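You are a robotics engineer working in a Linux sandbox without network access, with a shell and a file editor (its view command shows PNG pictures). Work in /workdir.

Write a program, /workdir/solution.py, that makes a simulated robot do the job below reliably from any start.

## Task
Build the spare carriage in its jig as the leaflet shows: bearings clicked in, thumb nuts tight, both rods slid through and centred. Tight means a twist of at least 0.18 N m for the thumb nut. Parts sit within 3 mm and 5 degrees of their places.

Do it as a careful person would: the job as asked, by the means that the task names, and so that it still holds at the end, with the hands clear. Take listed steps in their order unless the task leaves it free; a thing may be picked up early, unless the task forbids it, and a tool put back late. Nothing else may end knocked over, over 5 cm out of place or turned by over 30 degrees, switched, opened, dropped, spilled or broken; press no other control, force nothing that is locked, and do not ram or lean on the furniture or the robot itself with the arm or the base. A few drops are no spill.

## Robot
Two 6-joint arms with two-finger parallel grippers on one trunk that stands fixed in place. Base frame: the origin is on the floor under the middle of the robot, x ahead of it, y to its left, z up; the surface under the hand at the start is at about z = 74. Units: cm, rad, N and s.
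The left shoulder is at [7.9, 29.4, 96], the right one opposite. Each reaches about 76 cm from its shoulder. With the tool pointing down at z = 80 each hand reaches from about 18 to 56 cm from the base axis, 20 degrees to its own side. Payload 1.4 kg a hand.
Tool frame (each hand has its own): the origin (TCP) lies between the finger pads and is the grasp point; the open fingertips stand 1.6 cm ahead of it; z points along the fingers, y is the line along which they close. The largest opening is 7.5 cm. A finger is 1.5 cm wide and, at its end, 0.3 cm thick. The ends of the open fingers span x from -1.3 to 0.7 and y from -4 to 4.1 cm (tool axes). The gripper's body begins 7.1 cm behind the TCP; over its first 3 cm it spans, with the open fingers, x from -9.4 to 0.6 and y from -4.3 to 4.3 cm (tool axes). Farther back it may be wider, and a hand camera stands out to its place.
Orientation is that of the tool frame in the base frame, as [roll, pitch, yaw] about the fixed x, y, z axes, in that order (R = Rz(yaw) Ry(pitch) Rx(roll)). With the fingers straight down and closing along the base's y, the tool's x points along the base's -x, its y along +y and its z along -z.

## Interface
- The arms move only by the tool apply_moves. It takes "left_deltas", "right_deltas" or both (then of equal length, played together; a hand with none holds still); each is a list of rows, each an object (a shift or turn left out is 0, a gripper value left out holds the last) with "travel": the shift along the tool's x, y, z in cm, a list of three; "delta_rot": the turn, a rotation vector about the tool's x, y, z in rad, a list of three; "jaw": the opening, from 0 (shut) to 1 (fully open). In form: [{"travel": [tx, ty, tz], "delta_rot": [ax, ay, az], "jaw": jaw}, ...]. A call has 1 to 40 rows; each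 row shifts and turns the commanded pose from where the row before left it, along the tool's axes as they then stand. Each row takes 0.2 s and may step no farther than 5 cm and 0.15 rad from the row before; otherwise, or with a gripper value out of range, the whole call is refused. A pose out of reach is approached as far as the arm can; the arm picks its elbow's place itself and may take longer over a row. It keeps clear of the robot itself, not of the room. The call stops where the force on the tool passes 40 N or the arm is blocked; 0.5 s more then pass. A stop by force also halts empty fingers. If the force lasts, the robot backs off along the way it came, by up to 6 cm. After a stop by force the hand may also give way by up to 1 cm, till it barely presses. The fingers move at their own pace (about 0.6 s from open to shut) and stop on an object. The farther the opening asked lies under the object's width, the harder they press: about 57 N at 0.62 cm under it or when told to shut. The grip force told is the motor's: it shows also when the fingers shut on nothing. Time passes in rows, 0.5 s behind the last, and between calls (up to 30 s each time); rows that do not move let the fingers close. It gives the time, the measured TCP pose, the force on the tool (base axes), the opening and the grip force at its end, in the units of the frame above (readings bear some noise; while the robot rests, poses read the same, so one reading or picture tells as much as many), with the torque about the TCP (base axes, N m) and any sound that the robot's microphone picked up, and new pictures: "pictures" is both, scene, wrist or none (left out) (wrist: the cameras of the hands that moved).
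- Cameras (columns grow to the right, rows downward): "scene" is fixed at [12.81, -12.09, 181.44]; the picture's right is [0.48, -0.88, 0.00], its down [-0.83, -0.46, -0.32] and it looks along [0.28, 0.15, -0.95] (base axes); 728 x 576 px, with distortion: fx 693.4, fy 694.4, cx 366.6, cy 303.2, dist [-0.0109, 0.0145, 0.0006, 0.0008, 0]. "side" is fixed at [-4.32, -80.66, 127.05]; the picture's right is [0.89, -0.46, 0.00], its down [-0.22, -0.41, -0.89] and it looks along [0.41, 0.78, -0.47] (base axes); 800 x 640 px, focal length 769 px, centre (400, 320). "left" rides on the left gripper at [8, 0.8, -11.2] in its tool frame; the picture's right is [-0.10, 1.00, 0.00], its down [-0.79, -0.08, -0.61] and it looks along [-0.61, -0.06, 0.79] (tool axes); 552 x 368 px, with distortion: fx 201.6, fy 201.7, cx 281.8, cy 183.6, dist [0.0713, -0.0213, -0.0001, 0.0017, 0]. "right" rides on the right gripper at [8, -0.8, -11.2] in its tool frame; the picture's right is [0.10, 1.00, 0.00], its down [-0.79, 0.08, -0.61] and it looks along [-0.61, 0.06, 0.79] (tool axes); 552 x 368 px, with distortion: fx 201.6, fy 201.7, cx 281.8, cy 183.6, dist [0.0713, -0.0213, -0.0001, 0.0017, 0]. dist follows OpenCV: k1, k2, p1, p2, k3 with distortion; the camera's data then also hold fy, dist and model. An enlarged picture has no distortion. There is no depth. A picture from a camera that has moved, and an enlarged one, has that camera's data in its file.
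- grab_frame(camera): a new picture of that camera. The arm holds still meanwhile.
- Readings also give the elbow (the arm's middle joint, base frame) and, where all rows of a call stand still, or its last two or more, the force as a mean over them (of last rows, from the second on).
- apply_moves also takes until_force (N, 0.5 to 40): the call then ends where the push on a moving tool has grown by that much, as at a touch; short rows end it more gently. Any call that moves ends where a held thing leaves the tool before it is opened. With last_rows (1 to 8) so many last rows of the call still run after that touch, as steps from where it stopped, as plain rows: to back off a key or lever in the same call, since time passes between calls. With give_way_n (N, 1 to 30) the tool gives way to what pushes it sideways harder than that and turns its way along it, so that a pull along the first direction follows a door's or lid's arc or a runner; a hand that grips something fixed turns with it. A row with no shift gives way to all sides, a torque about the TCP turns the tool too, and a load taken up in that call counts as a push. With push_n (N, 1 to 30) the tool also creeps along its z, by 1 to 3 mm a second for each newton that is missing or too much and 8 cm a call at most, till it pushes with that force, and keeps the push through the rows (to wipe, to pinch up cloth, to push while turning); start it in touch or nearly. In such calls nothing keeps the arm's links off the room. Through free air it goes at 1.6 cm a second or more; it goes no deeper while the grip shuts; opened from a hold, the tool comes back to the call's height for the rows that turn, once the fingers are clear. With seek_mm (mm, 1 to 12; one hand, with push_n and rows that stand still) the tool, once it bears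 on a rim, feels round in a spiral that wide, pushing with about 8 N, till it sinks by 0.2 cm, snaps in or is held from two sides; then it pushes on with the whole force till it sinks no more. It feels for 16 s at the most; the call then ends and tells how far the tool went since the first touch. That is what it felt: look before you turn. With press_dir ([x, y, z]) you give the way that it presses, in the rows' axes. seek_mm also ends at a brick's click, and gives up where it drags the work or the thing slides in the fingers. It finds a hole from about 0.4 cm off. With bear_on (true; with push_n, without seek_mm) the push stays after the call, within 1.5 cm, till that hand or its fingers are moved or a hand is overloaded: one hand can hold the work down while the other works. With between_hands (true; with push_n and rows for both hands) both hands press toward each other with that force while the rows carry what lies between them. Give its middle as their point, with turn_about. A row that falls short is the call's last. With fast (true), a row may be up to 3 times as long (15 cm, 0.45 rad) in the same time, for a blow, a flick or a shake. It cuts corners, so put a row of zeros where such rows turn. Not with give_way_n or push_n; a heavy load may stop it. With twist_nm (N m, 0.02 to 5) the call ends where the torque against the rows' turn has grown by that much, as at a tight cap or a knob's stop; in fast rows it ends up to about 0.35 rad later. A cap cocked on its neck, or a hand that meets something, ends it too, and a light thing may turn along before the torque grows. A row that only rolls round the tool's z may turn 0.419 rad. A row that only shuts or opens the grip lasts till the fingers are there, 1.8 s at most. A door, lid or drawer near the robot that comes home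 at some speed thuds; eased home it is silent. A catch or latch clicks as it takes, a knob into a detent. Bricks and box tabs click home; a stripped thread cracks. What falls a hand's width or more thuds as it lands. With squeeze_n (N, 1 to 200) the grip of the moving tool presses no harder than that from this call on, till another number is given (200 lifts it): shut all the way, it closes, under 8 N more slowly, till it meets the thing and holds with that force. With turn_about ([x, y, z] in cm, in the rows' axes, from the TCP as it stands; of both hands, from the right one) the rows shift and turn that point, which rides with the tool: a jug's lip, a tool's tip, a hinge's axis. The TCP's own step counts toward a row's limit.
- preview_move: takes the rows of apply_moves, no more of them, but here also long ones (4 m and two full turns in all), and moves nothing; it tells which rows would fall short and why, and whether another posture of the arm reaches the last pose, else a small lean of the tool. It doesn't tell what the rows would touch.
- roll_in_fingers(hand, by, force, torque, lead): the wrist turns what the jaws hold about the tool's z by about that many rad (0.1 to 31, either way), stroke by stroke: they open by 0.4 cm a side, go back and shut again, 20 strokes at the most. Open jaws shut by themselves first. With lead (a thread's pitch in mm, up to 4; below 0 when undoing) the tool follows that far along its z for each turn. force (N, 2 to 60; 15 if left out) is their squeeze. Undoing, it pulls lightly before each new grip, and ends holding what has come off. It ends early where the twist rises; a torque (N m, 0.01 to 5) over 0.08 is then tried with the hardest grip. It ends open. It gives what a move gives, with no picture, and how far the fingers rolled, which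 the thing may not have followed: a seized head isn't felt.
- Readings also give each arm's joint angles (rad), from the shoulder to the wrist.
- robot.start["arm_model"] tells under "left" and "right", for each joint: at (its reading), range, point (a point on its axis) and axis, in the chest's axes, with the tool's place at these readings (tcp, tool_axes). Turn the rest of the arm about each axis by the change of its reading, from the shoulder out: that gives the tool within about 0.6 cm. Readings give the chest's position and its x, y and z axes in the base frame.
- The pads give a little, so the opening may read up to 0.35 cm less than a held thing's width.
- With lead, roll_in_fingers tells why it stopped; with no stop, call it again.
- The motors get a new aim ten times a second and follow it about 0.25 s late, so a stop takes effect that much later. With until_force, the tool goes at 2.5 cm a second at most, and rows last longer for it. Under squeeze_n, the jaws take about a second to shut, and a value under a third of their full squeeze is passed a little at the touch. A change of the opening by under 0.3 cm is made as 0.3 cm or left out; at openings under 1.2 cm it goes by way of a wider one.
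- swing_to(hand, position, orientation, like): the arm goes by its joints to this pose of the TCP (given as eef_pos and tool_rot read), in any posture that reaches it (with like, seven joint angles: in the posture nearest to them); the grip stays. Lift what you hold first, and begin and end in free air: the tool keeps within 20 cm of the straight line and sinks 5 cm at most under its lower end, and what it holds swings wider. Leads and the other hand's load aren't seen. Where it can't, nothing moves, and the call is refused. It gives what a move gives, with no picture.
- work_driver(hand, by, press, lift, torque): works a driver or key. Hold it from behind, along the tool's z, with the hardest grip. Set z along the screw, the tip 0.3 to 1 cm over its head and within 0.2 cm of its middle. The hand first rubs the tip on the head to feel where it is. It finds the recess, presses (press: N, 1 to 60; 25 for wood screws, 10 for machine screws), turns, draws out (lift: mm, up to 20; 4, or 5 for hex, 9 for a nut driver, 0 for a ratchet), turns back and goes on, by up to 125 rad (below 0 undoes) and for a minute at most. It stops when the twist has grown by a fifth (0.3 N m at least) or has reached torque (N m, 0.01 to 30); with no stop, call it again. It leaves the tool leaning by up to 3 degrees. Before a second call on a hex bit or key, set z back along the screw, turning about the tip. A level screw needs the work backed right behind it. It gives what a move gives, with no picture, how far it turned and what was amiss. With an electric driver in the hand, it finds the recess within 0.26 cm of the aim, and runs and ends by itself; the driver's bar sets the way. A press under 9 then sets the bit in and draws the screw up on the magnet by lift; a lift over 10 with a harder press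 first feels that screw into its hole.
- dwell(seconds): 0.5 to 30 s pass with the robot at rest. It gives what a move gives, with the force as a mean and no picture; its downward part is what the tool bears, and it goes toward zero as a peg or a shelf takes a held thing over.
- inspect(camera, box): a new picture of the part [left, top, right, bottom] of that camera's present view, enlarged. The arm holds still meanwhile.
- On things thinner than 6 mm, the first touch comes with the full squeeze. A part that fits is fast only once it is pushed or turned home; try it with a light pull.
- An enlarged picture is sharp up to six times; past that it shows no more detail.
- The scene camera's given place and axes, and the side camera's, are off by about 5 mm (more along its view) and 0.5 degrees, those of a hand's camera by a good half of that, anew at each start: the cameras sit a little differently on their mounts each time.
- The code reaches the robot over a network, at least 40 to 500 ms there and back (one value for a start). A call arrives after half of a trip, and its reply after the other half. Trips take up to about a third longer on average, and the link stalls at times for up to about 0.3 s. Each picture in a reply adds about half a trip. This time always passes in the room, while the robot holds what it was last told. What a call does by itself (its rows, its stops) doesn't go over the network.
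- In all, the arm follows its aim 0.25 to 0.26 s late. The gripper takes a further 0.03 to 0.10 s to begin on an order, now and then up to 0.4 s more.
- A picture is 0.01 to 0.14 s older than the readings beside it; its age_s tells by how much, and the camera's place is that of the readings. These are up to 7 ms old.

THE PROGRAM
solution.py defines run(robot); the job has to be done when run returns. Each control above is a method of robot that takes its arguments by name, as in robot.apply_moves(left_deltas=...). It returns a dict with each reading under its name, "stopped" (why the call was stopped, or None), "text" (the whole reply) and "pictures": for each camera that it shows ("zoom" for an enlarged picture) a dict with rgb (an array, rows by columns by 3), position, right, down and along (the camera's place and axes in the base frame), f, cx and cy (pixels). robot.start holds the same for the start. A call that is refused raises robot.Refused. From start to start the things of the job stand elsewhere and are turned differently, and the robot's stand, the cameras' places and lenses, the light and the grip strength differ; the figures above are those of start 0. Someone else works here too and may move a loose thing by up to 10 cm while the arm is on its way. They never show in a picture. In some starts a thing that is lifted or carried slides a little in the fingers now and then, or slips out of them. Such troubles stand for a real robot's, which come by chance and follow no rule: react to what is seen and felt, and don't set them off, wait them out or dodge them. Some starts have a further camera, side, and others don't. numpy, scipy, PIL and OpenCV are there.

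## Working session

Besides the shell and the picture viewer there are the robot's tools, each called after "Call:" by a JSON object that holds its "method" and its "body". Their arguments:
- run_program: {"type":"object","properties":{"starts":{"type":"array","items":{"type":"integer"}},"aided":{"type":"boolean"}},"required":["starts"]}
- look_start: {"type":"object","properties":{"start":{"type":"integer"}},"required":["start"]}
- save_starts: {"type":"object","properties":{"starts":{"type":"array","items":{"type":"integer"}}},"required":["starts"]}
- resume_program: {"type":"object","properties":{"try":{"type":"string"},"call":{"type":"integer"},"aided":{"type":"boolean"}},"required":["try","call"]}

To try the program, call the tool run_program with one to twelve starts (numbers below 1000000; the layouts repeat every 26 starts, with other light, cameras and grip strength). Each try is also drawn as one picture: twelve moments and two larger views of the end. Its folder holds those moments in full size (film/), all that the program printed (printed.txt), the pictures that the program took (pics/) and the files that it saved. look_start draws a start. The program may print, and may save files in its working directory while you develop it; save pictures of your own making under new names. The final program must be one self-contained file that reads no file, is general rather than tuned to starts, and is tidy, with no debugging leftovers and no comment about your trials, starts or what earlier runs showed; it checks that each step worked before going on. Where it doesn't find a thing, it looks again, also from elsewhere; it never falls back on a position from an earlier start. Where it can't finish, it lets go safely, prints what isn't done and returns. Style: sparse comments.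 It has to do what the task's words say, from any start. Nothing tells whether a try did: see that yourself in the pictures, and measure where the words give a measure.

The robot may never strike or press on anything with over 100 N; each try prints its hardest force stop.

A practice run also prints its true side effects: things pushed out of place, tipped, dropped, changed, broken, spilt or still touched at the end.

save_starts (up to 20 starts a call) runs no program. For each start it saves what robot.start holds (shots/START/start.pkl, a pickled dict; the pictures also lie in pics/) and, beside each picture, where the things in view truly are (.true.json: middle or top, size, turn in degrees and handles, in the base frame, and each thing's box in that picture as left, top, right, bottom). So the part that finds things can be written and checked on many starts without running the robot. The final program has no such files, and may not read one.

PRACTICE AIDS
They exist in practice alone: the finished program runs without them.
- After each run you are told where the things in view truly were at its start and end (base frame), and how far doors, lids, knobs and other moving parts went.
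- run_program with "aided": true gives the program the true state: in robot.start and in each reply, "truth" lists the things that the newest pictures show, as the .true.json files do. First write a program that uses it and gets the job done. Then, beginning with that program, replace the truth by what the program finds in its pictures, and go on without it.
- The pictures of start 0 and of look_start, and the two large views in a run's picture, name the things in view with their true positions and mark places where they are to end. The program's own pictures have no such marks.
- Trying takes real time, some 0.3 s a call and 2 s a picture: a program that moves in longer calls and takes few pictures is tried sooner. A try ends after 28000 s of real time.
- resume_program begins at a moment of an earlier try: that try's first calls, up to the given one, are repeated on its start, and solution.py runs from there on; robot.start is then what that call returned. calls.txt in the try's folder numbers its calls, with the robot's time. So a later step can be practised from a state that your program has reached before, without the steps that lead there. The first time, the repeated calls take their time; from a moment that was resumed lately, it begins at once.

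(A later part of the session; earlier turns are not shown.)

```bash
cd /workdir && diff <(cat src_v32/*.py | grep -v '#DBG$') final.py | grep -v "^---" | cut -c1-150 | sed -n 1,200p; cp final.py solution.py; rm -rf src_v33; cp -r src src_v33; cp final.py final_v33.py; ls runs | sed 's/.*start//' | sort -n | uniq | awk '$1>=12480'
```

```text
0a1,2
> """Builds the spare carriage in its jig: bearings, idlers, spacers, cover, thumb nuts and rods."""
> 
160,164d161
<     def spare(self, pose):
<         """Room to the nearest limit: cm of reach, or tenths of a radian of a joint."""
<         q, reach = self.inverse(pose)
<         return min(reach, 10 * float(np.min(np.minimum(q - LIMITS[:, 0], LIMITS[:, 1] - q))))
< 
415,417c412,413
<             J, self.miss = np.vstack(rows), np.concatenate(misses)
<             self.weight = trust / (1 + (self.miss / scale) ** 2) ** 2
<             w = self.weight / (0.25 * scale ** 2 * (1 + self.count / 40))
>             J, miss = np.vstack(rows), np.concatenate(misses)
>             w = trust / (1 + (miss / scale) ** 2) ** 2 / (0.25 * scale ** 2 * (1 + self.count / 40))
420c416
<             d = np.linalg.solve(self.information, J.T @ (w * self.miss) + firmness @ pull)
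>             d = np.linalg.solve(self.information, J.T @ (w * miss) + firmness @ pull)
422,423c418
<         self.good = (np.abs(self.miss) < 1.3) & (trust > 0.2)
<         self.support = float(self.good.mean())
>         self.support = float(np.mean((np.abs(miss) < 1.3) & (trust > 0.2)))
539c534,535
<     solid for s in (1, -1) for solid in (cylinder(0.75, 1.15 * s, 1.195 * s, STEEL, top=0.7), disc(0.63, 1.2 * s, DARK))], 0.75, 1.2)
>     solid for s in (1, -1)
>     for solid in (cylinder(0.75, 1.15 * s, 1.195 * s, STEEL, top=0.7), disc(0.63, 1.2 * s, DARK))], 0.75, 1.2)
836c832
<         pic.pose, pic.links, pic.tint = self.camera(), self.links(), self.tint
>         pic.pose, pic.tint = self.camera(), self.tint
983c979,980
<         mask |= np.all(np.abs(local - (corners.max(0) + corners.min(0)) / 2)[..., :2] < np.ptp(corners, axis=0)[:2] / 2 + margin, -1)
>         middle, half = (corners.max(0) + corners.min(0)) / 2, np.ptp(corners, axis=0) / 2
>         mask |= np.all(np.abs(local - middle)[..., :2] < half[:2] + margin, -1)
1004a1002,1043
> def lowered(eye, rod, rest):
>     """A rod's pose with its ends slid along their lines of sight, till it lies on its rest or on the table."""
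>     heights, hull = TABLE + np.arange(0.4, 4, 0.1), Hull([s.placed(rest) for s in ROD_REST.solids], [0.33] * len(ROD_REST.solids))
>     ends = [eye + ray * ((heights - eye[2]) / ray[2])[:, None] for ray in (rod(end * UP) - eye for end in (10, -10))]
>     for a, b in sorted(itertools.product(*ends), key=lambda e: e[0][2] + e[1][2] + 0.1 * abs(e[0][2] - e[1][2])):
>         if hull.distance(np.linspace(a, b, 60)).min() > 0:
>             return Pose(about(unit(a - b)), (a + b) / 2)
>     return rod
> 
> 
> def find_askew(pic, rest):
>     """Searches a close picture for a rod that lies anyhow on or beside its rest; gives its pose, or None."""
>     image, camera, choices = pic.smooth(1.5), pic.pose.inv(), []
>     gx, gy = (cv2.Sobel(image, cv2.CV_32F, dx, 1 - dx, scale=0.25) for dx in (1, 0))
>     asides, lengths = np.arange(-10, 10, 0.1), np.linspace(-9, 9, 24)
>     for (height, slope), yaw in itertools.product(((2.1, 0), (1.6, 0.12), (1.6, -0.12), (0.4, 0)), np.arange(-45, 45, 0.7) * RAD):
>         axis = rest.R @ unit(vec(math.sin(yaw), math.cos(yaw), slope))
>         centres = rest(np.c_[asides, 0 * asides, height + 0 * asides])
>         line = camera((centres[:, None] + lengths[:, None] * axis).reshape(-1, 3))
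>         side = np.cross(line, camera.R @ axis)
>         side *= 0.4 / np.linalg.norm(side, axis=1, keepdims=True)
>         edges = pic.pixel(line + side), pic.pixel(line - side)
>         normal = (edges[0] - edges[1]) / np.linalg.norm(edges[0] - edges[1], axis=1, keepdims=True)
>         strengths = []
>         for uv in edges:
>             u, v = np.clip(np.round(uv), 0, np.array(image.shape[1::-1]) - 1).astype(int).T
>             strength = np.linalg.norm(normal[:, :1] * gx[v, u] + normal[:, 1:] * gy[v, u], axis=1)
>             strengths.append(np.minimum(strength, 12) * pic.inside(uv, 2))
>         merits = np.minimum(*strengths).reshape(len(asides), -1).mean(1)
>         choices.append((merits.max(), Pose(about(axis), centres[merits.argmax()])))
>     firm, fits = stiffness(vec(0.3, 0.3, 0.03), vec(0.003, 0.003, 0.03), camera.R), []
>     for _, pose in sorted(choices, key=lambda c: -c[0])[:6]:
>         for span in (4.0, 2.0):
>             pose = camera @ lowered(pic.pose.p, pose, rest)
>             pose = Fit([pic], ROD.solids, pose, firm, [pic.hand], (6, 4, 3)).pose
>             shift, clearness = max((rod_end([pic], pose, [pic.hand], end, span) for end in (-1, 1)), key=lambda e: e[1])
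>             pose = pic.pose @ pose @ Pose(p=shift * (clearness > 3) * UP)
>         fits.append(Fit([pic], ROD.solids, camera @ pose, firm, [pic.hand], (4, 2.5)))
>     fit = max(fits, key=lambda f: f.support * min(1, f.count / 150))
>     return pic.pose @ fit.pose if fit.support > 0.6 and fit.count > 100 else None
> 
> 
1388,1389c1427,1429
<         depth = min(0.9, rod.pose.p[2] - TABLE - 0.12)
<         tool = pinch(R, rod.pose.p + (10 - ahead) * axis, depth)
>         spot = rod.pose.p + (10 - ahead) * axis
>         height = spot[2] - TABLE
>         tool = pinch(R, spot, min(0.9, height - (0.78 if height > 0.95 else 0.12)))
1441a1482,1484
>     def now(self):
>         return max(arm.reply["time"] for arm in self.arms)
> 
1535c1578,1579
<         doubt, solids, others = math.sqrt(max(np.linalg.eigvalsh(spread[:2, :2]))), STAND + self.assembly(), self.occluders(arm, pic)
>         doubt = math.sqrt(max(np.linalg.eigvalsh(spread[:2, :2])))
>         solids, others = STAND + self.assembly(), self.occluders(arm, pic)
1637c1681
<         _, board, cover_rest, rod_rest, leaflet = found
>         cover_rest, rod_rest = found[2:4]
1645c1689,1690
<         sightings = [(t, pic, norm(t.pose.p - pic.pose.p)) for pic in pics for t in PartFinder(pic, self.things, self.table, 0.8).parts()]
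>         sightings = [(t, pic, norm(t.pose.p - pic.pose.p))
>                      for pic in pics for t in PartFinder(pic, self.things, self.table, 0.8).parts()]
1697c1742,1743
<             start = pose if yaw is None else slide(pic, solids, pic.pose.inv() @ thing.pose.turned(yaw * UP), [pic.hand], int(reach * scale))
>             start = pose if yaw is None else slide(pic, solids, pic.pose.inv() @ thing.pose.turned(yaw * UP),
>                                                    [pic.hand], int(reach * scale))
1841c1887,1888
<         free = np.minimum(flat.query(points[:, :2])[0], inset(self.table, points) - 2) * (room.slabs.distance(points - 0.5 * UP) > 0)
>         bare = room.slabs.distance(points - 0.5 * UP) > 0
>         free = np.minimum(flat.query(points[:, :2])[0], inset(self.table, points) - 2) * bare
1977c2024
<             found = thing if self.measure(arm, thing) else None
>             found = thing if self.measure(arm, thing) else self.stray_rod(arm, thing) if kind is ROD else None
1983c2030,2031
<                 found = thing if self.measure(arm, thing, 0.45 if covered(centre, self.loose(CARRIAGE), 0) else 0.62) else nearest(13)
>                 enough = 0.45 if covered(centre, self.loose(CARRIAGE), 0) else 0.62
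>                 found = thing if self.measure(arm, thing, enough) else nearest(13)
1987a2036,2050
>     def stray_rod(self, arm, missed):
>         """A rod that lies askew on or beside its rest, if the one that is missed was near there."""
>         rest = self.loose(ROD_REST)[0]
>         if norm(missed.pose.p - rest.pose.p) > 9:
>             return None
>         pic = arm.look_at(np.vstack([missed.pose(1.2 * ROD.points), rest.pose(1.4 * ROD_REST.points)]))
>         high = self.refit(pic, rest, 1.5)
>         arm.trim = arm.trim.moved(-(high or 0) * UP)
>         pic.pose = arm.camera()
>         pose = high is not None and find_askew(pic, rest.pose)
>         if not pose:
>             return None
>         self.things = [t for t in self.things if t not in self.loose(ROD) or norm(pose.inv()(t.pose.p)[:2]) > 1]
>         return Thing(ROD, pose, 2)
> 
2058c2121,2122
<         found = self.staging(arm, room, kind, arm.hold, arm.width, spots) or self.staging(arm, room, kind, arm.hold, arm.width, spots, 6)
>         found = (self.staging(arm, room, kind, arm.hold, arm.width, spots)
>                  or self.staging(arm, room, kind, arm.hold, arm.width, spots, 6))
2154c2218,2219
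< ROD_IN = 6.6         # a rod so far from its seat is surely past the second bearing's mouth
> PATIENCE = 900       # s after which no new attempt at a step is begun
> ROD_IN = 6.8         # a rod so far from its seat is surely past the second bearing's mouth
2299a2365,2366
>         if self.heard("pop"):
>             lift = -0.12      # keeps a loosened bearing down between its clip's ends
2333c2400,2401
<         return self.nudge(arm, line, -ROD_IN) and not self.heard("pop")
>         self.nudge(arm, line, 0.2 - ROD_IN)
>         return offset(arm, line) > -ROD_IN and not self.heard("pop")
2397c2465,2466
<                 choices.append((ease - 0.5 * tilt - 0.01 * abs(yaw) - 0.5 * (arm is not self.busy) - 0.2 * max(0, far - 54), arm, tool))
>                 cost = 0.5 * tilt + 0.01 * abs(yaw) + 0.5 * (arm is not self.busy) + 0.2 * max(0, far - 54)
>                 choices.append((ease - cost, arm, tool))
2626c2695
<         stopped = False
>         stopped, begun = False, self.now()
2628a2698,2699
>             if self.now() > begun + PATIENCE:
>                 break
2642c2713
<             except Setback as setback:
>             except Setback:
2665c2736,2737
<     except (Stuck, Setback, robot.Refused) as trouble:
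>         print("The carriage is built.")
>     except Exception as trouble:
```

Call:
{"method": "run_program", "body": {"starts": [12480,12483,12486,12489,12491,12493,12496,12498,12500,12502,12504,12505]}}

```text
start 12480: the program ran to its end; ended at 1545 s after 812 calls; force stops 0; side effects: none; picture: runs/033_start12480/film.png
truly, at the start (base frame, cm): belt idler middle [59.3, 20.2, 74.7], turned -139.0 degrees; belt idler middle [37.8, 21.5, 74.7], turned -111.0 degrees; belt idler middle [56.9, 30.8, 74.7], turned -175.0 degrees; belt idler middle [27.3, 9.9, 74.7], turned -167.0 degrees; spacer middle [62.5, 12.4, 75.0], turned 130.0 degrees; spacer middle [58.0, -12.4, 75.0], turned -106.0 degrees; guide rod middle [35.5, -33.2, 76.0], turned -74.0 degrees; guide rod middle [39.8, -32.0, 76.0], turned -74.0 degrees; cover plate middle [36.6, 0.0, 75.6], turned -102.0 degrees; linear bearing middle [41.6, 30.7, 74.7], turned 147.0 degrees; linear bearing middle [29.8, -4.2, 74.7], turned -97.0 degrees; linear bearing middle [35.4, -14.5, 74.7], turned 53.0 degrees; linear bearing middle [43.7, 1.2, 74.7], turned 151.0 degrees; thumb nut middle [30.2, 26.4, 74.6], turned 30.0 degrees; thumb nut middle [66.7, 19.2, 74.6], turned -27.0 degrees; plate rest middle [36.6, 0.0, 74.7], turned -102.0 degrees
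truly, at the end (base frame, cm): belt idler middle [49.4, -11.7, 77.3], turned -137.0 degrees; belt idler middle [46.8, -8.3, 77.3], turned -121.0 degrees; belt idler middle [46.9, -11.7, 77.3], turned 162.0 degrees; belt idler middle [49.4, -8.3, 77.3], turned 35.0 degrees; spacer middle [48.1, -14.7, 77.3], turned 113.0 degrees; spacer middle [48.1, -5.2, 77.3], turned -95.0 degrees; guide rod middle [44.0, -10.0, 77.3], turned 90.0 degrees; guide rod middle [52.4, -10.0, 77.3], turned 90.0 degrees; cover plate middle [48.1, -9.9, 78.5], turned -90.0 degrees; linear bearing middle [44.0, -13.5, 77.4], turned 90.0 degrees; linear bearing middle [44.0, -6.3, 77.4], turned -90.0 degrees; linear bearing middle [52.4, -13.6, 77.4], turned 90.0 degrees; linear bearing middle [52.4, -6.4, 77.4], turned 89.0 degrees; thumb nut middle [48.1, -14.8, 79.4], turned -106.0 degrees; thumb nut middle [48.2, -5.2, 79.4], turned -109.0 degrees; rod rest middle [37.5, -32.7, 75.0], turned -74.0 degrees
The carriage is built.

start 12483: the program ran to its end; ended at 1916 s after 1161 calls; force stops 0; side effects: none; picture: runs/033_start12483/film.png
truly, at the start (base frame, cm): belt idler middle [36.1, 29.4, 74.7], turned 98.0 degrees; belt idler middle [44.3, 8.9, 74.7], turned 162.0 degrees; belt idler middle [36.4, 16.7, 74.7], turned -147.0 degrees; belt idler middle [36.4, -15.1, 74.7], turned 174.0 degrees; spacer middle [48.3, 35.6, 75.0], turned -178.0 degrees; spacer middle [61.8, 7.5, 75.0], turned 131.0 degrees; guide rod middle [45.8, -25.1, 76.0], turned -124.0 degrees; guide rod middle [49.4, -27.6, 76.0], turned -124.0 degrees; cover plate middle [36.5, 4.1, 75.6], turned -105.0 degrees; linear bearing middle [68.0, 19.7, 74.7], turned -95.0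 degrees; linear bearing middle [66.3, 0.0, 74.7], turned 131.0 degrees; linear bearing middle [62.2, 38.0, 74.7], turned 16.0 degrees; linear bearing middle [55.7, 6.9, 74.7], turned 1.0 degrees; thumb nut middle [41.9, 26.0, 74.6], turned 134.0 degrees; thumb nut middle [55.1, 22.4, 75.4], turned -31.0 degrees; plate rest middle [36.5, 4.1, 74.7], turned -105.0 degrees
truly, at the end (base frame, cm): belt idler middle [51.9, -6.7, 77.3], turned 80.0 degrees; belt idler middle [54.5, -3.3, 77.3], turned 137.0 degrees; belt idler middle [51.9, -3.3, 77.3], turned -120.0 degrees; belt idler middle [54.5, -6.7, 77.3], turned 169.0 degrees; spacer middle [53.1, -9.8, 77.3], turned 129.0 degrees; spacer middle [53.2, -0.2, 77.3], turned 112.0 degrees; guide rod middle [57.4, -5.1, 77.3], turned -90.0 degrees; guide rod middle [49.0, -5.0, 77.3], turned -90.0 degrees; cover plate middle [53.2, -4.9, 78.5], turned -90.0 degrees; linear bearing middle [49.0, -1.3, 77.4], turned -90.0 degrees; linear bearing middle [57.4, -8.6, 77.4], turned 90.0 degrees; linear bearing middle [49.0, -8.5, 77.4], turned 91.0 degrees; linear bearing middle [57.4, -1.4, 77.4], turned 90.0 degrees; thumb nut middle [53.2, -9.8, 79.4], turned 90.0 degrees; thumb nut middle [53.2, -0.2, 79.4], turned -63.0 degrees; rod rest middle [47.6, -26.3, 75.0], turned -124.0 degrees
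The carriage is built.

start 12486: the program ran to its end; ended at 1639 s after 1015 calls; force stops 0; side effects: none; picture: runs/033_start12486/film.png
truly, at the start (base frame, cm): belt idler middle [71.6, 18.3, 74.7], turned 16.0 degrees; belt idler middle [33.6, 31.1, 74.7], turned 72.0 degrees; belt idler middle [42.6, 18.9, 74.7], turned -176.0 degrees; belt idler middle [48.9, 11.7, 74.7], turned 86.0 degrees; spacer middle [64.9, 29.6, 75.0], turned -108.0 degrees; spacer middle [35.0, 9.4, 75.0], turned 66.0 degrees; guide rod middle [49.1, -22.1, 76.0], turned -94.0 degrees; guide rod middle [53.5, -22.4, 76.0], turned -94.0 degrees; cover plate middle [36.5, 19.9, 75.6], turned -87.0 degrees; linear bearing middle [42.6, 26.1, 74.7], turned 111.0 degrees; linear bearing middle [36.8, 4.7, 74.7], turned -72.0 degrees; linear bearing middle [65.6, 16.4, 74.7], turned -175.0 degrees; linear bearing middle [34.9, -4.1, 74.7], turned -139.0 degrees; thumb nut middle [62.8, 10.5, 74.6], turned -112.0 degrees; thumb nut middle [39.5, 38.2, 74.6], turned -107.0 degrees; plate rest middle [36.5, 19.9, 74.7], turned -87.0 degrees
truly, at the end (base frame, cm): belt idler middle [51.9, 1.7, 77.3], turned -8.0 degrees; belt idler middle [51.9, -1.7, 77.3], turned 50.0 degrees; belt idler middle [54.5, -1.7, 77.3], turned 161.0 degrees; belt idler middle [54.5, 1.7, 77.3], turned 68.0 degrees; spacer middle [53.2, -4.8, 77.3], turned -149.0 degrees; spacer middle [53.2, 4.8, 77.3], turned 80.0 degrees; guide rod middle [49.0, 0.0, 77.3], turned -90.0 degrees; guide rod middle [57.4, 0.1, 77.3], turned -90.0 degrees; cover plate middle [53.2, 0.0, 78.5], turned -90.0 degrees; linear bearing middle [49.0, 3.7, 77.4], turned 90.0 degrees; linear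 bearing middle [57.4, 3.6, 77.4], turned -90.0 degrees; linear bearing middle [49.0, -3.5, 77.4], turned 90.0 degrees; linear bearing middle [57.4, -3.6, 77.4], turned 90.0 degrees; thumb nut middle [53.2, 4.8, 79.4], turned -128.0 degrees; thumb nut middle [53.2, -4.8, 79.4], turned -164.0 degrees; plate rest middle [36.5, 19.9, 74.7], turned -87.0 degrees
The carriage is built.

start 12489: the program ran to its end; ended at 2020 s after 1069 calls; force stops 0; side effects: none; picture: runs/033_start12489/film.png
truly, at the start (base frame, cm): belt idler middle [43.6, 27.3, 74.7], turned 22.0 degrees; belt idler middle [42.0, -5.0, 74.7], turned -129.0 degrees; belt idler middle [37.8, -0.9, 74.7], turned -147.0 degrees; belt idler middle [46.4, -4.0, 74.7], turned -38.0 degrees; spacer middle [37.1, 12.4, 75.0], turned 160.0 degrees; spacer middle [40.1, 3.7, 75.0], turned 68.0 degrees; guide rod middle [42.8, -18.6, 76.0], turned -85.0 degrees; guide rod middle [47.2, -18.2, 76.0], turned -85.0 degrees; cover plate middle [44.0, 15.5, 75.6], turned -77.0 degrees; linear bearing middle [75.8, 38.2, 74.7], turned 137.0 degrees; linear bearing middle [56.5, 11.0, 75.2], turned -95.0 degrees; linear bearing middle [54.7, 27.0, 75.5], turned 123.0 degrees; linear bearing middle [52.1, 42.3, 74.7], turned 167.0 degrees; thumb nut middle [70.9, 28.7, 74.6], turned -25.0 degrees; thumb nut middle [68.5, 10.8, 74.6], turned -110.0 degrees; plate rest middle [44.0, 15.5, 74.7], turned -77.0 degrees
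truly, at the end (base frame, cm): belt idler middle [56.9, -1.7, 77.3], turned 14.0 degrees; belt idler middle [59.5, -1.7, 77.3], turned -127.0 degrees; belt idler middle [57.0, 1.7, 77.3], turned -138.0 degrees; belt idler middle [59.6, 1.7, 77.3], turned -34.0 degrees; spacer middle [58.1, -4.8, 77.3], turned 151.0 degrees; spacer middle [58.3, 4.8, 77.3], turned 82.0 degrees; guide rod middle [54.0, 0.1, 77.3], turned -91.0 degrees; guide rod middle [62.4, -0.1, 77.3], turned -91.0 degrees; cover plate middle [58.2, 0.0, 78.5], turned -91.0 degrees; linear bearing middle [54.0, -3.5, 77.4], turned 89.0 degrees; linear bearing middle [54.1, 3.7, 77.4], turned -90.0 degrees; linear bearing middle [62.5, 3.6, 77.4], turned 89.0 degrees; linear bearing middle [62.4, -3.6, 77.4], turned 89.0 degrees; thumb nut middle [58.2, -4.8, 79.4], turned -76.0 degrees; thumb nut middle [58.3, 4.8, 79.4], turned -130.0 degrees; rod rest middle [45.1, -18.4, 75.0], turned -85.0 degrees
The carriage is built.

start 12491: the program ran to its end; ended at 1867 s after 1187 calls; force stops 0; side effects: none; picture: runs/033_start12491/film.png
truly, at the start (base frame, cm): belt idler middle [59.9, 11.1, 75.5], turned -57.0 degrees; belt idler middle [52.3, 6.0, 74.7], turned 118.0 degrees; belt idler middle [78.6, 22.3, 74.7], turned -93.0 degrees; belt idler middle [42.8, -1.5, 74.7], turned -95.0 degrees; spacer middle [44.9, 2.7, 75.0], turned -47.0 degrees; spacer middle [70.2, 4.2, 75.0], turned -81.0 degrees; guide rod middle [41.3, -28.7, 76.0], turned -77.0 degrees; guide rod middle [45.6, -27.7, 76.0], turned -77.0 degrees; cover plate middle [41.3, 13.6, 75.6], turned -86.0 degrees; linear bearing middle [70.3, 9.5, 74.7], turned 45.0 degrees; linear bearing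 middle [55.1, 14.8, 75.5], turned -56.0 degrees; linear bearing middle [54.2, 37.2, 74.7], turned 161.0 degrees; linear bearing middle [45.4, -14.4, 74.7], turned -141.0 degrees; thumb nut middle [47.5, 22.3, 74.6], turned 77.0 degrees; thumb nut middle [46.4, 31.3, 74.6], turned 38.0 degrees; rod rest middle [43.5, -28.2, 75.0], turned -77.0 degrees
truly, at the end (base frame, cm): belt idler middle [56.9, -3.3, 77.3], turned -48.0 degrees; belt idler middle [59.5, -3.4, 77.3], turned 102.0 degrees; belt idler middle [56.9, -6.7, 77.3], turned -90.0 degrees; belt idler middle [59.5, -6.7, 77.3], turned -102.0 degrees; spacer middle [58.2, -9.9, 77.3], turned -83.0 degrees; spacer middle [58.3, -0.3, 77.3], turned -123.0 degrees; guide rod middle [41.3, -28.7, 76.0], turned -77.0 degrees; guide rod middle [58.7, -24.4, 74.6], turned 2.0 degrees; cover plate middle [58.2, -5.0, 78.5], turned -89.0 degrees; linear bearing middle [62.4, -1.4, 77.4], turned 90.0 degrees; linear bearing middle [54.0, -1.4, 77.4], turned -90.0 degrees; linear bearing middle [54.0, -8.6, 77.4], turned 90.0 degrees; linear bearing middle [68.3, -24.0, 74.7], turned -177.0 degrees; thumb nut middle [58.2, -0.2, 79.4], turned 129.0 degrees; thumb nut middle [58.2, -9.8, 79.4], turned -46.0 degrees; rod rest middle [43.5, -28.2, 75.0], turned -77.0 degrees
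Stopped: no bearing could be found. Not in place: 1 x bearing, 2 x rod.

start 12493: the program ran to its end; ended at 1659 s after 849 calls; force stops 0; side effects: none; picture: runs/033_start12493/film.png
truly, at the start (base frame, cm): belt idler middle [59.1, 3.7, 74.7], turned -127.0 degrees; belt idler middle [34.3, 40.7, 74.7], turned 22.0 degrees; belt idler middle [53.8, 29.2, 75.5], turned 7.0 degrees; belt idler middle [38.8, -12.5, 74.7], turned 19.0 degrees; spacer middle [62.9, 22.8, 75.0], turned 85.0 degrees; spacer middle [52.5, 10.9, 75.0], turned -175.0 degrees; guide rod middle [37.3, -28.5, 76.0], turned -75.0 degrees; guide rod middle [41.6, -27.3, 76.0], turned -75.0 degrees; cover plate middle [34.2, 17.0, 75.6], turned -90.0 degrees; linear bearing middle [46.8, 10.7, 74.7], turned 147.0 degrees; linear bearing middle [25.7, 14.9, 74.7], turned 102.0 degrees; linear bearing middle [37.3, 30.6, 74.7], turned -94.0 degrees; linear bearing middle [33.3, 30.1, 74.7], turned -13.0 degrees; thumb nut middle [40.7, 12.1, 74.6], turned -25.0 degrees; thumb nut middle [57.1, 9.1, 74.6], turned 118.0 degrees; plate rest middle [34.2, 17.0, 74.7], turned -90.0 degrees
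truly, at the end (base frame, cm): belt idler middle [49.5, 1.7, 77.3], turned -155.0 degrees; belt idler middle [46.9, -1.6, 77.3], turned -146.0 degrees; belt idler middle [46.9, 1.7, 77.3], turned 10.0 degrees; belt idler middle [49.5, -1.6, 77.3], turned 20.0 degrees; spacer middle [48.2, -4.7, 77.3], turned 61.0 degrees; spacer middle [48.3, 4.9, 77.3], turned 172.0 degrees; guide rod middle [44.0, 0.0, 77.3], turned 90.0 degrees; guide rod middle [52.4, -0.2, 77.3], turned 90.0 degrees; cover plate middle [48.2, 0.1, 78.5], turned -90.0 degrees; linear bearing middle [52.5, 3.6, 77.4], turned 89.0 degrees; linear bearing middle [44.0, -3.5, 77.4], turned 89.0 degrees; linear bearing middle [52.4, -3.6, 77.4], turned -91.0 degrees; linear bearing middle [44.1, 3.7, 77.4], turned -89.0 degrees; thumb nut middle [48.2, -4.8, 79.4], turned -57.0 degrees; thumb nut middle [48.3, 4.8, 79.4], turned 74.0 degrees; rod rest middle [39.5, -27.9, 75.0], turned -76.0 degrees
The carriage is built.

start 12496: the program ran to its end; ended at 1420 s after 813 calls; force stops 0; side effects: none; picture: runs/033_start12496/film.png
truly, at the start (base frame, cm): belt idler middle [27.5, 15.5, 74.7], turned 10.0 degrees; belt idler middle [35.9, 0.7, 74.7], turned 37.0 degrees; belt idler middle [61.7, 1.5, 74.7], turned 77.0 degrees; belt idler middle [64.2, 29.6, 74.7], turned 91.0 degrees; spacer middle [68.2, 37.1, 75.0], turned -165.0 degrees; spacer middle [32.0, 5.9, 75.0], turned 83.0 degrees; guide rod middle [32.2, -13.9, 76.0], turned -103.0 degrees; guide rod middle [36.5, -14.9, 76.0], turned -103.0 degrees; cover plate middle [33.7, 18.4, 75.6], turned -97.0 degrees; linear bearing middle [50.2, 11.6, 74.7], turned 180.0 degrees; linear bearing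 middle [53.5, 38.8, 74.8], turned 142.0 degrees; linear bearing middle [60.6, 19.0, 74.7], turned -164.0 degrees; linear bearing middle [48.9, -16.5, 74.7], turned 40.0 degrees; thumb nut middle [49.4, 25.5, 75.4], turned 95.0 degrees; thumb nut middle [44.5, 14.3, 75.2], turned 9.0 degrees; rod rest middle [34.3, -14.4, 75.0], turned -103.0 degrees
truly, at the end (base frame, cm): belt idler middle [46.9, 1.7, 77.3], turned -89.0 degrees; belt idler middle [49.5, -1.7, 77.3], turned -78.0 degrees; belt idler middle [49.5, 1.7, 77.3], turned 66.0 degrees; belt idler middle [46.9, -1.8, 77.3], turned 59.0 degrees; spacer middle [48.3, -4.8, 77.3], turned 151.0 degrees; spacer middle [48.1, 4.8, 77.3], turned 88.0 degrees; guide rod middle [44.0, -0.1, 77.3], turned -89.0 degrees; guide rod middle [52.4, 0.0, 77.3], turned -90.0 degrees; cover plate middle [48.2, 0.0, 78.5], turned -90.0 degrees; linear bearing middle [52.4, 3.6, 77.4], turned 91.0 degrees; linear bearing middle [44.1, -3.7, 77.4], turned 92.0 degrees; linear bearing middle [44.0, 3.5, 77.4], turned -90.0 degrees; linear bearing middle [52.5, -3.6, 77.4], turned 90.0 degrees; thumb nut middle [48.3, -4.8, 79.4], turned 33.0 degrees; thumb nut middle [48.2, 4.8, 79.4], turned 84.0 degrees; plate rest middle [33.7, 18.4, 74.7], turned -97.0 degrees
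The carriage is built.

start 12498: the program ran to its end; ended at 1763 s after 960 calls; force stops 0; side effects: none; picture: runs/033_start12498/film.png
truly, at the start (base frame, cm): belt idler middle [64.5, 21.7, 74.8], turned 89.0 degrees; belt idler middle [67.6, 25.1, 74.7], turned 173.0 degrees; belt idler middle [57.8, 4.1, 74.7], turned 24.0 degrees; belt idler middle [37.3, -9.2, 74.7], turned -40.0 degrees; spacer middle [52.6, 1.3, 75.0], turned 95.0 degrees; spacer middle [32.3, -11.0, 75.0], turned -108.0 degrees; guide rod middle [46.9, -33.9, 76.0], turned -92.0 degrees; guide rod middle [51.3, -34.1, 76.0], turned -92.0 degrees; cover plate middle [42.1, 9.0, 75.6], turned -89.0 degrees; linear bearing middle [58.9, 18.9, 75.5], turned -126.0 degrees; linear bearing middle [33.2, 17.3, 74.7], turned 147.0 degrees; linear bearing middle [44.9, 22.2, 74.7], turned 107.0 degrees; linear bearing middle [48.6, 1.6, 74.7], turned -100.0 degrees; thumb nut middle [38.7, -1.5, 74.6], turned -54.0 degrees; thumb nut middle [33.9, 21.9, 74.6], turned -127.0 degrees; carriage base middle [53.2, -10.0, 77.8], turned -90.0 degrees
truly, at the end (base frame, cm): belt idler middle [51.8, -11.7, 77.3], turned -113.0 degrees; belt idler middle [51.9, -8.3, 77.3], turned 143.0 degrees; belt idler middle [54.5, -8.3, 77.3], turned 43.0 degrees; belt idler middle [54.4, -11.7, 77.3], turned -44.0 degrees; spacer middle [53.2, -5.2, 77.3], turned 78.0 degrees; spacer middle [53.1, -14.7, 77.3], turned -137.0 degrees; guide rod middle [49.0, -9.9, 77.3], turned 90.0 degrees; guide rod middle [57.4, -10.2, 77.3], turned 90.0 degrees; cover plate middle [53.1, -10.0, 78.5], turned -90.0 degrees; linear bearing middle [57.3, -13.6, 77.4], turned -90.0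 degrees; linear bearing middle [49.0, -6.3, 77.4], turned 90.0 degrees; linear bearing middle [48.9, -13.5, 77.4], turned 90.0 degrees; linear bearing middle [57.4, -6.4, 77.4], turned -90.0 degrees; thumb nut middle [53.2, -5.2, 79.4], turned -80.0 degrees; thumb nut middle [53.1, -14.8, 79.4], turned -154.0 degrees; rod rest middle [49.1, -33.8, 75.0], turned -93.0 degrees
The carriage is built.

start 12500: the program ran to its end; ended at 1916 s after 893 calls; force stops 0; side effects: none; picture: runs/033_start12500/film.png
truly, at the start (base frame, cm): belt idler middle [44.8, 5.6, 74.7], turned -102.0 degrees; belt idler middle [42.9, 13.4, 74.7], turned 146.0 degrees; belt idler middle [54.1, 4.8, 75.5], turned 72.0 degrees; belt idler middle [57.9, -1.4, 74.7], turned -35.0 degrees; spacer middle [67.4, -4.7, 75.0], turned 1.0 degrees; spacer middle [42.4, 26.0, 75.0], turned 144.0 degrees; guide rod middle [39.8, -35.8, 76.0], turned -91.0 degrees; guide rod middle [44.2, -35.9, 76.0], turned -91.0 degrees; cover plate middle [37.4, -4.3, 75.6], turned -94.0 degrees; linear bearing middle [39.8, 6.3, 74.7], turned -40.0 degrees; linear bearing middle [58.5, 20.9, 75.5], turned 65.0 degrees; linear bearing middle [43.8, -16.3, 74.7], turned 32.0 degrees; linear bearing middle [41.3, -22.1, 74.7], turned -34.0 degrees; thumb nut middle [65.8, -14.1, 74.6], turned 94.0 degrees; thumb nut middle [30.6, 1.6, 74.6], turned -27.0 degrees; rod rest middle [42.0, -35.8, 75.0], turned -91.0 degrees
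truly, at the end (base frame, cm): belt idler middle [51.9, -13.2, 77.3], turned -135.0 degrees; belt idler middle [51.9, -16.6, 77.3], turned 123.0 degrees; belt idler middle [54.5, -16.7, 77.3], turned 11.0 degrees; belt idler middle [54.5, -13.2, 77.3], turned -49.0 degrees; spacer middle [53.2, -10.2, 77.3], turned 29.0 degrees; spacer middle [53.1, -19.8, 77.3], turned 89.0 degrees; guide rod middle [49.0, -15.0, 77.3], turned 90.0 degrees; guide rod middle [57.4, -15.1, 77.3], turned 90.0 degrees; cover plate middle [53.1, -15.0, 78.5], turned 90.0 degrees; linear bearing middle [49.0, -11.3, 77.4], turned -90.0 degrees; linear bearing middle [48.9, -18.5, 77.4], turned 90.0 degrees; linear bearing middle [57.4, -11.4, 77.4], turned -90.0 degrees; linear bearing middle [57.3, -18.6, 77.4], turned -90.0 degrees; thumb nut middle [53.2, -10.2, 79.4], turned 100.0 degrees; thumb nut middle [53.1, -19.8, 79.4], turned -1.0 degrees; rod rest middle [42.0, -35.8, 75.0], turned -91.0 degrees
The carriage is built.

start 12502: the program ran to its end; ended at 1651 s after 987 calls; force stops 0; side effects: none; picture: runs/033_start12502/film.png
truly, at the start (base frame, cm): belt idler middle [45.2, 41.0, 74.7], turned -174.0 degrees; belt idler middle [50.9, 35.3, 75.5], turned 41.0 degrees; belt idler middle [39.6, 31.6, 74.7], turned 37.0 degrees; belt idler middle [33.7, 6.8, 74.7], turned -103.0 degrees; spacer middle [54.8, 44.7, 75.0], turned -93.0 degrees; spacer middle [55.2, 22.9, 75.8], turned 33.0 degrees; guide rod middle [37.4, -19.4, 76.0], turned -94.0 degrees; guide rod middle [41.7, -19.7, 76.0], turned -94.0 degrees; cover plate middle [37.8, 19.6, 75.6], turned -90.0 degrees; linear bearing middle [43.5, 14.5, 74.7], turned 73.0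 degrees; linear bearing middle [70.6, 23.2, 74.7], turned -76.0 degrees; linear bearing middle [46.8, 30.7, 74.7], turned -166.0 degrees; linear bearing middle [70.3, 30.8, 74.7], turned -127.0 degrees; thumb nut middle [77.4, 22.5, 74.6], turned 54.0 degrees; thumb nut middle [33.5, 33.8, 74.6], turned 135.0 degrees; plate rest middle [37.8, 19.6, 74.7], turned -90.0 degrees
truly, at the end (base frame, cm): belt idler middle [51.9, 3.3, 77.3], turned 168.0 degrees; belt idler middle [51.9, 6.7, 77.3], turned 32.0 degrees; belt idler middle [54.5, 3.3, 77.3], turned 12.0 degrees; belt idler middle [54.5, 6.7, 77.3], turned -94.0 degrees; spacer middle [53.2, 0.1, 77.3], turned -143.0 degrees; spacer middle [53.3, 9.8, 77.3], turned 9.0 degrees; guide rod middle [49.0, 4.9, 77.3], turned -90.0 degrees; guide rod middle [57.4, 4.9, 77.3], turned -90.0 degrees; cover plate middle [53.2, 5.0, 78.5], turned -90.0 degrees; linear bearing middle [57.4, 8.6, 77.4], turned 90.0 degrees; linear bearing middle [57.4, 1.4, 77.4], turned -90.0 degrees; linear bearing middle [49.0, 8.6, 77.4], turned 90.0 degrees; linear bearing middle [49.0, 1.4, 77.4], turned -90.0 degrees; thumb nut middle [53.2, 9.8, 79.4], turned 3.0 degrees; thumb nut middle [53.2, 0.2, 79.4], turned 118.0 degrees; plate rest middle [37.8, 19.6, 74.7], turned -90.0 degrees
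The carriage is built.

start 12504: the program ran to its end; ended at 1657 s after 916 calls; force stops 0; side effects: none; picture: runs/033_start12504/film.png
truly, at the start (base frame, cm): belt idler middle [52.5, 30.8, 74.7], turned 161.0 degrees; belt idler middle [57.4, 29.5, 74.7], turned 94.0 degrees; belt idler middle [63.2, 15.7, 74.7], turned 25.0 degrees; belt idler middle [33.6, -5.4, 74.7], turned -165.0 degrees; spacer middle [31.8, 28.9, 75.0], turned -141.0 degrees; spacer middle [38.5, -15.6, 75.0], turned -59.0 degrees; guide rod middle [38.1, -37.9, 76.0], turned -104.0 degrees; guide rod middle [42.4, -38.9, 76.0], turned -104.0 degrees; cover plate middle [34.2, 8.7, 75.6], turned -87.0 degrees; linear bearing middle [65.9, 22.5, 74.7], turned -93.0 degrees; linear bearing middle [38.4, 29.8, 74.7], turned 115.0 degrees; linear bearing middle [27.4, 0.6, 74.7], turned -67.0 degrees; linear bearing middle [53.7, 14.2, 75.5], turned 162.0 degrees; thumb nut middle [34.6, 19.6, 74.6], turned 73.0 degrees; thumb nut middle [39.7, 21.0, 74.6], turned 58.0 degrees; plate rest middle [34.2, 8.7, 74.7], turned -87.0 degrees
truly, at the end (base frame, cm): belt idler middle [46.9, -8.3, 77.3], turned 131.0 degrees; belt idler middle [46.9, -11.6, 77.3], turned 63.0 degrees; belt idler middle [49.5, -11.7, 77.3], turned 3.0 degrees; belt idler middle [49.5, -8.3, 77.3], turned 81.0 degrees; spacer middle [48.1, -14.8, 77.3], turned 161.0 degrees; spacer middle [48.2, -5.2, 77.3], turned -50.0 degrees; guide rod middle [44.0, -10.0, 77.3], turned -90.0 degrees; guide rod middle [52.4, -10.1, 77.3], turned -90.0 degrees; cover plate middle [48.1, -10.0, 78.5], turned -90.0 degrees; linear bearing middle [44.0, -6.3, 77.4], turned -91.0 degrees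; linear bearing middle [44.0, -13.5, 77.4], turned 88.0 degrees; linear bearing middle [52.4, -13.6, 77.4], turned -90.0 degrees; linear bearing middle [52.4, -6.4, 77.4], turned 90.0 degrees; thumb nut middle [48.2, -14.8, 79.4], turned 16.0 degrees; thumb nut middle [48.2, -5.2, 79.4], turned 39.0 degrees; rod rest middle [40.2, -38.4, 75.0], turned -104.0 degrees
The carriage is built.

start 12505: the program ran to its end; ended at 1533 s after 940 calls; force stops 0; side effects: none; picture: runs/033_start12505/film.png
truly, at the start (base frame, cm): belt idler middle [60.1, 25.4, 75.5], turned 40.0 degrees; belt idler middle [57.4, 37.1, 74.8], turned -179.0 degrees; belt idler middle [41.6, -12.9, 74.7], turned 166.0 degrees; belt idler middle [72.1, 41.1, 74.7], turned -63.0 degrees; spacer middle [36.1, -3.7, 75.0], turned 13.0 degrees; spacer middle [42.6, 31.8, 75.0], turned 60.0 degrees; guide rod middle [48.1, -27.2, 76.0], turned -126.0 degrees; guide rod middle [51.7, -29.8, 76.0], turned -126.0 degrees; cover plate middle [38.4, 22.6, 75.6], turned -89.0 degrees; linear bearing middle [65.2, 21.4, 74.7], turned -153.0 degrees; linear bearing middle [33.5, 11.7, 74.7], turned -31.0 degrees; linear bearing middle [32.3, 17.8, 74.7], turned 137.0 degrees; linear bearing middle [42.5, -1.6, 74.7], turned 159.0 degrees; thumb nut middle [40.3, 11.1, 74.6], turned 86.0 degrees; thumb nut middle [56.7, 12.7, 74.6], turned -102.0 degrees; plate rest middle [38.4, 22.6, 74.7], turned -89.0 degrees
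truly, at the end (base frame, cm): belt idler middle [54.4, -1.7, 77.3], turned 34.0 degrees; belt idler middle [51.9, 1.7, 77.3], turned -32.0 degrees; belt idler middle [54.5, 1.7, 77.3], turned -168.0 degrees; belt idler middle [51.8, -1.7, 77.3], turned -61.0 degrees; spacer middle [53.1, 4.8, 77.3], turned 37.0 degrees; spacer middle [53.1, -4.8, 77.3], turned 13.0 degrees; guide rod middle [57.4, 0.0, 77.3], turned -90.0 degrees; guide rod middle [49.0, -0.2, 77.3], turned -90.0 degrees; cover plate middle [53.1, 0.1, 78.5], turned -90.0 degrees; linear bearing middle [57.4, -3.6, 77.4], turned -90.0 degrees; linear bearing middle [49.0, 3.6, 77.4], turned 90.0 degrees; linear bearing middle [49.0, -3.6, 77.4], turned 89.0 degrees; linear bearing middle [57.4, 3.6, 77.4], turned -90.0 degrees; thumb nut middle [53.2, -4.8, 79.4], turned 57.0 degrees; thumb nut middle [53.2, 4.8, 79.4], turned -116.0 degrees; plate rest middle [38.4, 22.6, 74.7], turned -88.0 degrees
The carriage is built.
```

```bash
cd /workdir; ls runs/033_start12491 runs/033_start12491/film; ls runs/033_start12491/pics | wc -l; head -c 1500 runs/033_start12491/calls.txt; echo; tail -n 130 runs/033_start12491/calls.txt | cut -c1-170
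```

```text
runs/033_start12491:
calls.txt
film
film.png
pics
printed.txt
solution.py

runs/033_start12491/film:
00_0s.png
01_54s.png
02_116s.png
03_166s.png
04_266s.png
05_424s.png
06_661s.png
07_862s.png
08_1062s.png
09_1243s.png
10_1533s.png
11_1867s.png
634
1 0.8 s swing_to
2 1.6 s swing_to
3 1.6 s inspect
4 1.9 s inspect
5 3.0 s swing_to
6 5.8 s apply_moves
7 6.6 s swing_to
8 9.3 s apply_moves
9 9.4 s inspect
10 12.5 s apply_moves
11 12.6 s inspect
12 15.5 s apply_moves
13 15.6 s inspect
14 20.1 s apply_moves
15 20.2 s inspect
16 23.3 s apply_moves
17 23.3 s inspect
18 27.2 s apply_moves
19 27.3 s inspect
20 30.6 s apply_moves
21 30.6 s inspect
22 30.8 s inspect
23 34.0 s apply_moves
24 34.0 s inspect
25 34.1 s inspect
26 37.4 s apply_moves
27 37.4 s inspect
28 37.6 s inspect
29 40.4 s apply_moves
30 41.2 s swing_to
31 46.4 s apply_moves
32 46.4 s inspect
33 49.5 s apply_moves
34 49.6 s inspect
35 54.1 s apply_moves
36 54.2 s inspect
37 57.4 s apply_moves
38 57.5 s inspect
39 61.0 s apply_moves
40 61.1 s inspect
41 64.6 s apply_moves
42 64.7 s inspect
43 64.8 s inspect
44 68.0 s apply_moves
45 68.1 s inspect
46 68.2 s inspect
47 71.4 s apply_moves
48 71.5 s inspect
49 71.6 s inspect
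50 84.5 s apply_moves
51 84.6 s inspect
52 86.4 s apply_moves
53 87.4 s apply_moves
54 87.6 s inspect
55 88.8 s apply_moves
56 90.4 s apply_moves
57 91.6 s apply_moves
58 93.5 s apply_moves
59 93.6 s inspect
60 97.0 s apply_moves
61 97.1 s inspect
62 97.3 s inspect
63 98.7 s apply_moves
64 98.8 s inspect
65 98.9 s inspect
66 100.4 s apply_moves
67 101.4 s apply_moves
68 102.3 s apply_moves
69 103.3 s apply_moves
70 104.3 s apply_moves
71 105.3 s apply_moves
72 106.2 s apply_moves
73 107.6 s apply_moves
74 109.2 s apply_moves
75 109.3 s inspect
76 10
1058 1674.3 s apply_moves
1059 1674.4 s inspect
1060 1674.5 s inspect
1061 1678.9 s apply_moves
1062 1679.0 s inspect
1063 1679.1 s inspect
1064 1682.5 s apply_moves
1065 1682.6 s inspect
1066 1682.7 s inspect
1067 1686.7 s apply_moves
1068 1686.8 s inspect
1069 1686.9 s inspect
1070 1690.8 s apply_moves
1071 1691.5 s swing_to
1072 1694.1 s apply_moves
1073 1694.2 s inspect
1074 1694.3 s inspect
1075 1698.8 s apply_moves
1076 1698.8 s inspect
1077 1699.1 s inspect
1078 1702.6 s apply_moves
1079 1702.7 s inspect
1080 1703.0 s inspect
1081 1707.0 s apply_moves
1082 1707.1 s inspect
1083 1707.4 s inspect
1084 1714.2 s apply_moves
1085 1715.0 s swing_to
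1086 1717.8 s apply_moves
1087 1717.8 s inspect
1088 1718.0 s inspect
1089 1721.2 s apply_moves
1090 1721.3 s inspect
1091 1721.4 s inspect
1092 1724.6 s apply_moves
1093 1724.7 s inspect
1094 1724.8 s inspect
1095 1729.2 s apply_moves
1096 1730.0 s swing_to
1097 1732.8 s apply_moves
1098 1732.9 s inspect
1099 1733.0 s inspect
1100 1736.2 s apply_moves
1101 1736.3 s inspect
1102 1736.4 s inspect
1103 1739.8 s apply_moves
1104 1739.9 s inspect
1105 1740.0 s inspect
1106 1745.5 s apply_moves
1107 1746.2 s swing_to
1108 1748.9 s apply_moves
1109 1749.0 s inspect
1110 1749.1 s inspect
1111 1753.5 s apply_moves
1112 1753.6 s inspect
1113 1753.7 s inspect
1114 1757.1 s apply_moves
1115 1757.2 s inspect
1116 1757.3 s inspect
1117 1761.3 s apply_moves
1118 1761.4 s inspect
1119 1761.5 s inspect
1120 1765.3 s apply_moves
1121 1766.1 s swing_to
1122 1768.7 s apply_moves
1123 1768.8 s inspect
1124 1768.9 s inspect
1125 1773.3 s apply_moves
1126 1773.4 s inspect
1127 1773.5 s inspect
1128 1776.9 s apply_moves
1129 1777.0 s inspect
1130 1777.1 s inspect
1131 1781.2 s apply_moves
1132 1781.2 s inspect
1133 1781.3 s inspect
1134 1788.2 s apply_moves
1135 1789.0 s swing_to
1136 1791.8 s apply_moves
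1137 1791.8 s inspect
1138 1792.0 s inspect
1139 1795.2 s apply_moves
1140 1795.2 s inspect
1141 1795.4 s inspect
1142 1798.6 s apply_moves
1143 1798.7 s inspect
1144 1798.8 s inspect
1145 1803.2 s apply_moves
1146 1804.0 s swing_to
1147 1806.8 s apply_moves
1148 1806.8 s inspect
1149 1807.0 s inspect
1150 1810.2 s apply_moves
1151 1810.2 s inspect
1152 1810.4 s inspect
1153 1813.8 s apply_moves
1154 1813.8 s inspect
1155 1814.0 s inspect
1156 1819.2 s apply_moves
1157 1820.0 s swing_to
1158 1822.6 s apply_moves
1159 1822.7 s inspect
1160 1822.8 s inspect
1161 1827.2 s apply_moves
1162 1827.3 s inspect
1163 1827.4 s inspect
1164 1830.8 s apply_moves
1165 1830.9 s inspect
1166 1831.0 s inspect
1167 1835.1 s apply_moves
1168 1835.1 s inspect
1169 1835.3 s inspect
1170 1839.1 s apply_moves
1171 1839.9 s swing_to
1172 1842.4 s apply_moves
1173 1842.7 s inspect
1174 1842.8 s inspect
1175 1847.2 s apply_moves
1176 1847.3 s inspect
1177 1847.4 s inspect
1178 1850.8 s apply_moves
1179 1850.9 s inspect
1180 1851.0 s inspect
1181 1855.0 s apply_moves
1182 1855.1 s inspect
1183 1855.2 s inspect
1184 1859.7 s dwell
1185 1860.5 s swing_to
1186 1862.7 s apply_moves
1187 1866.5 s apply_moves
```

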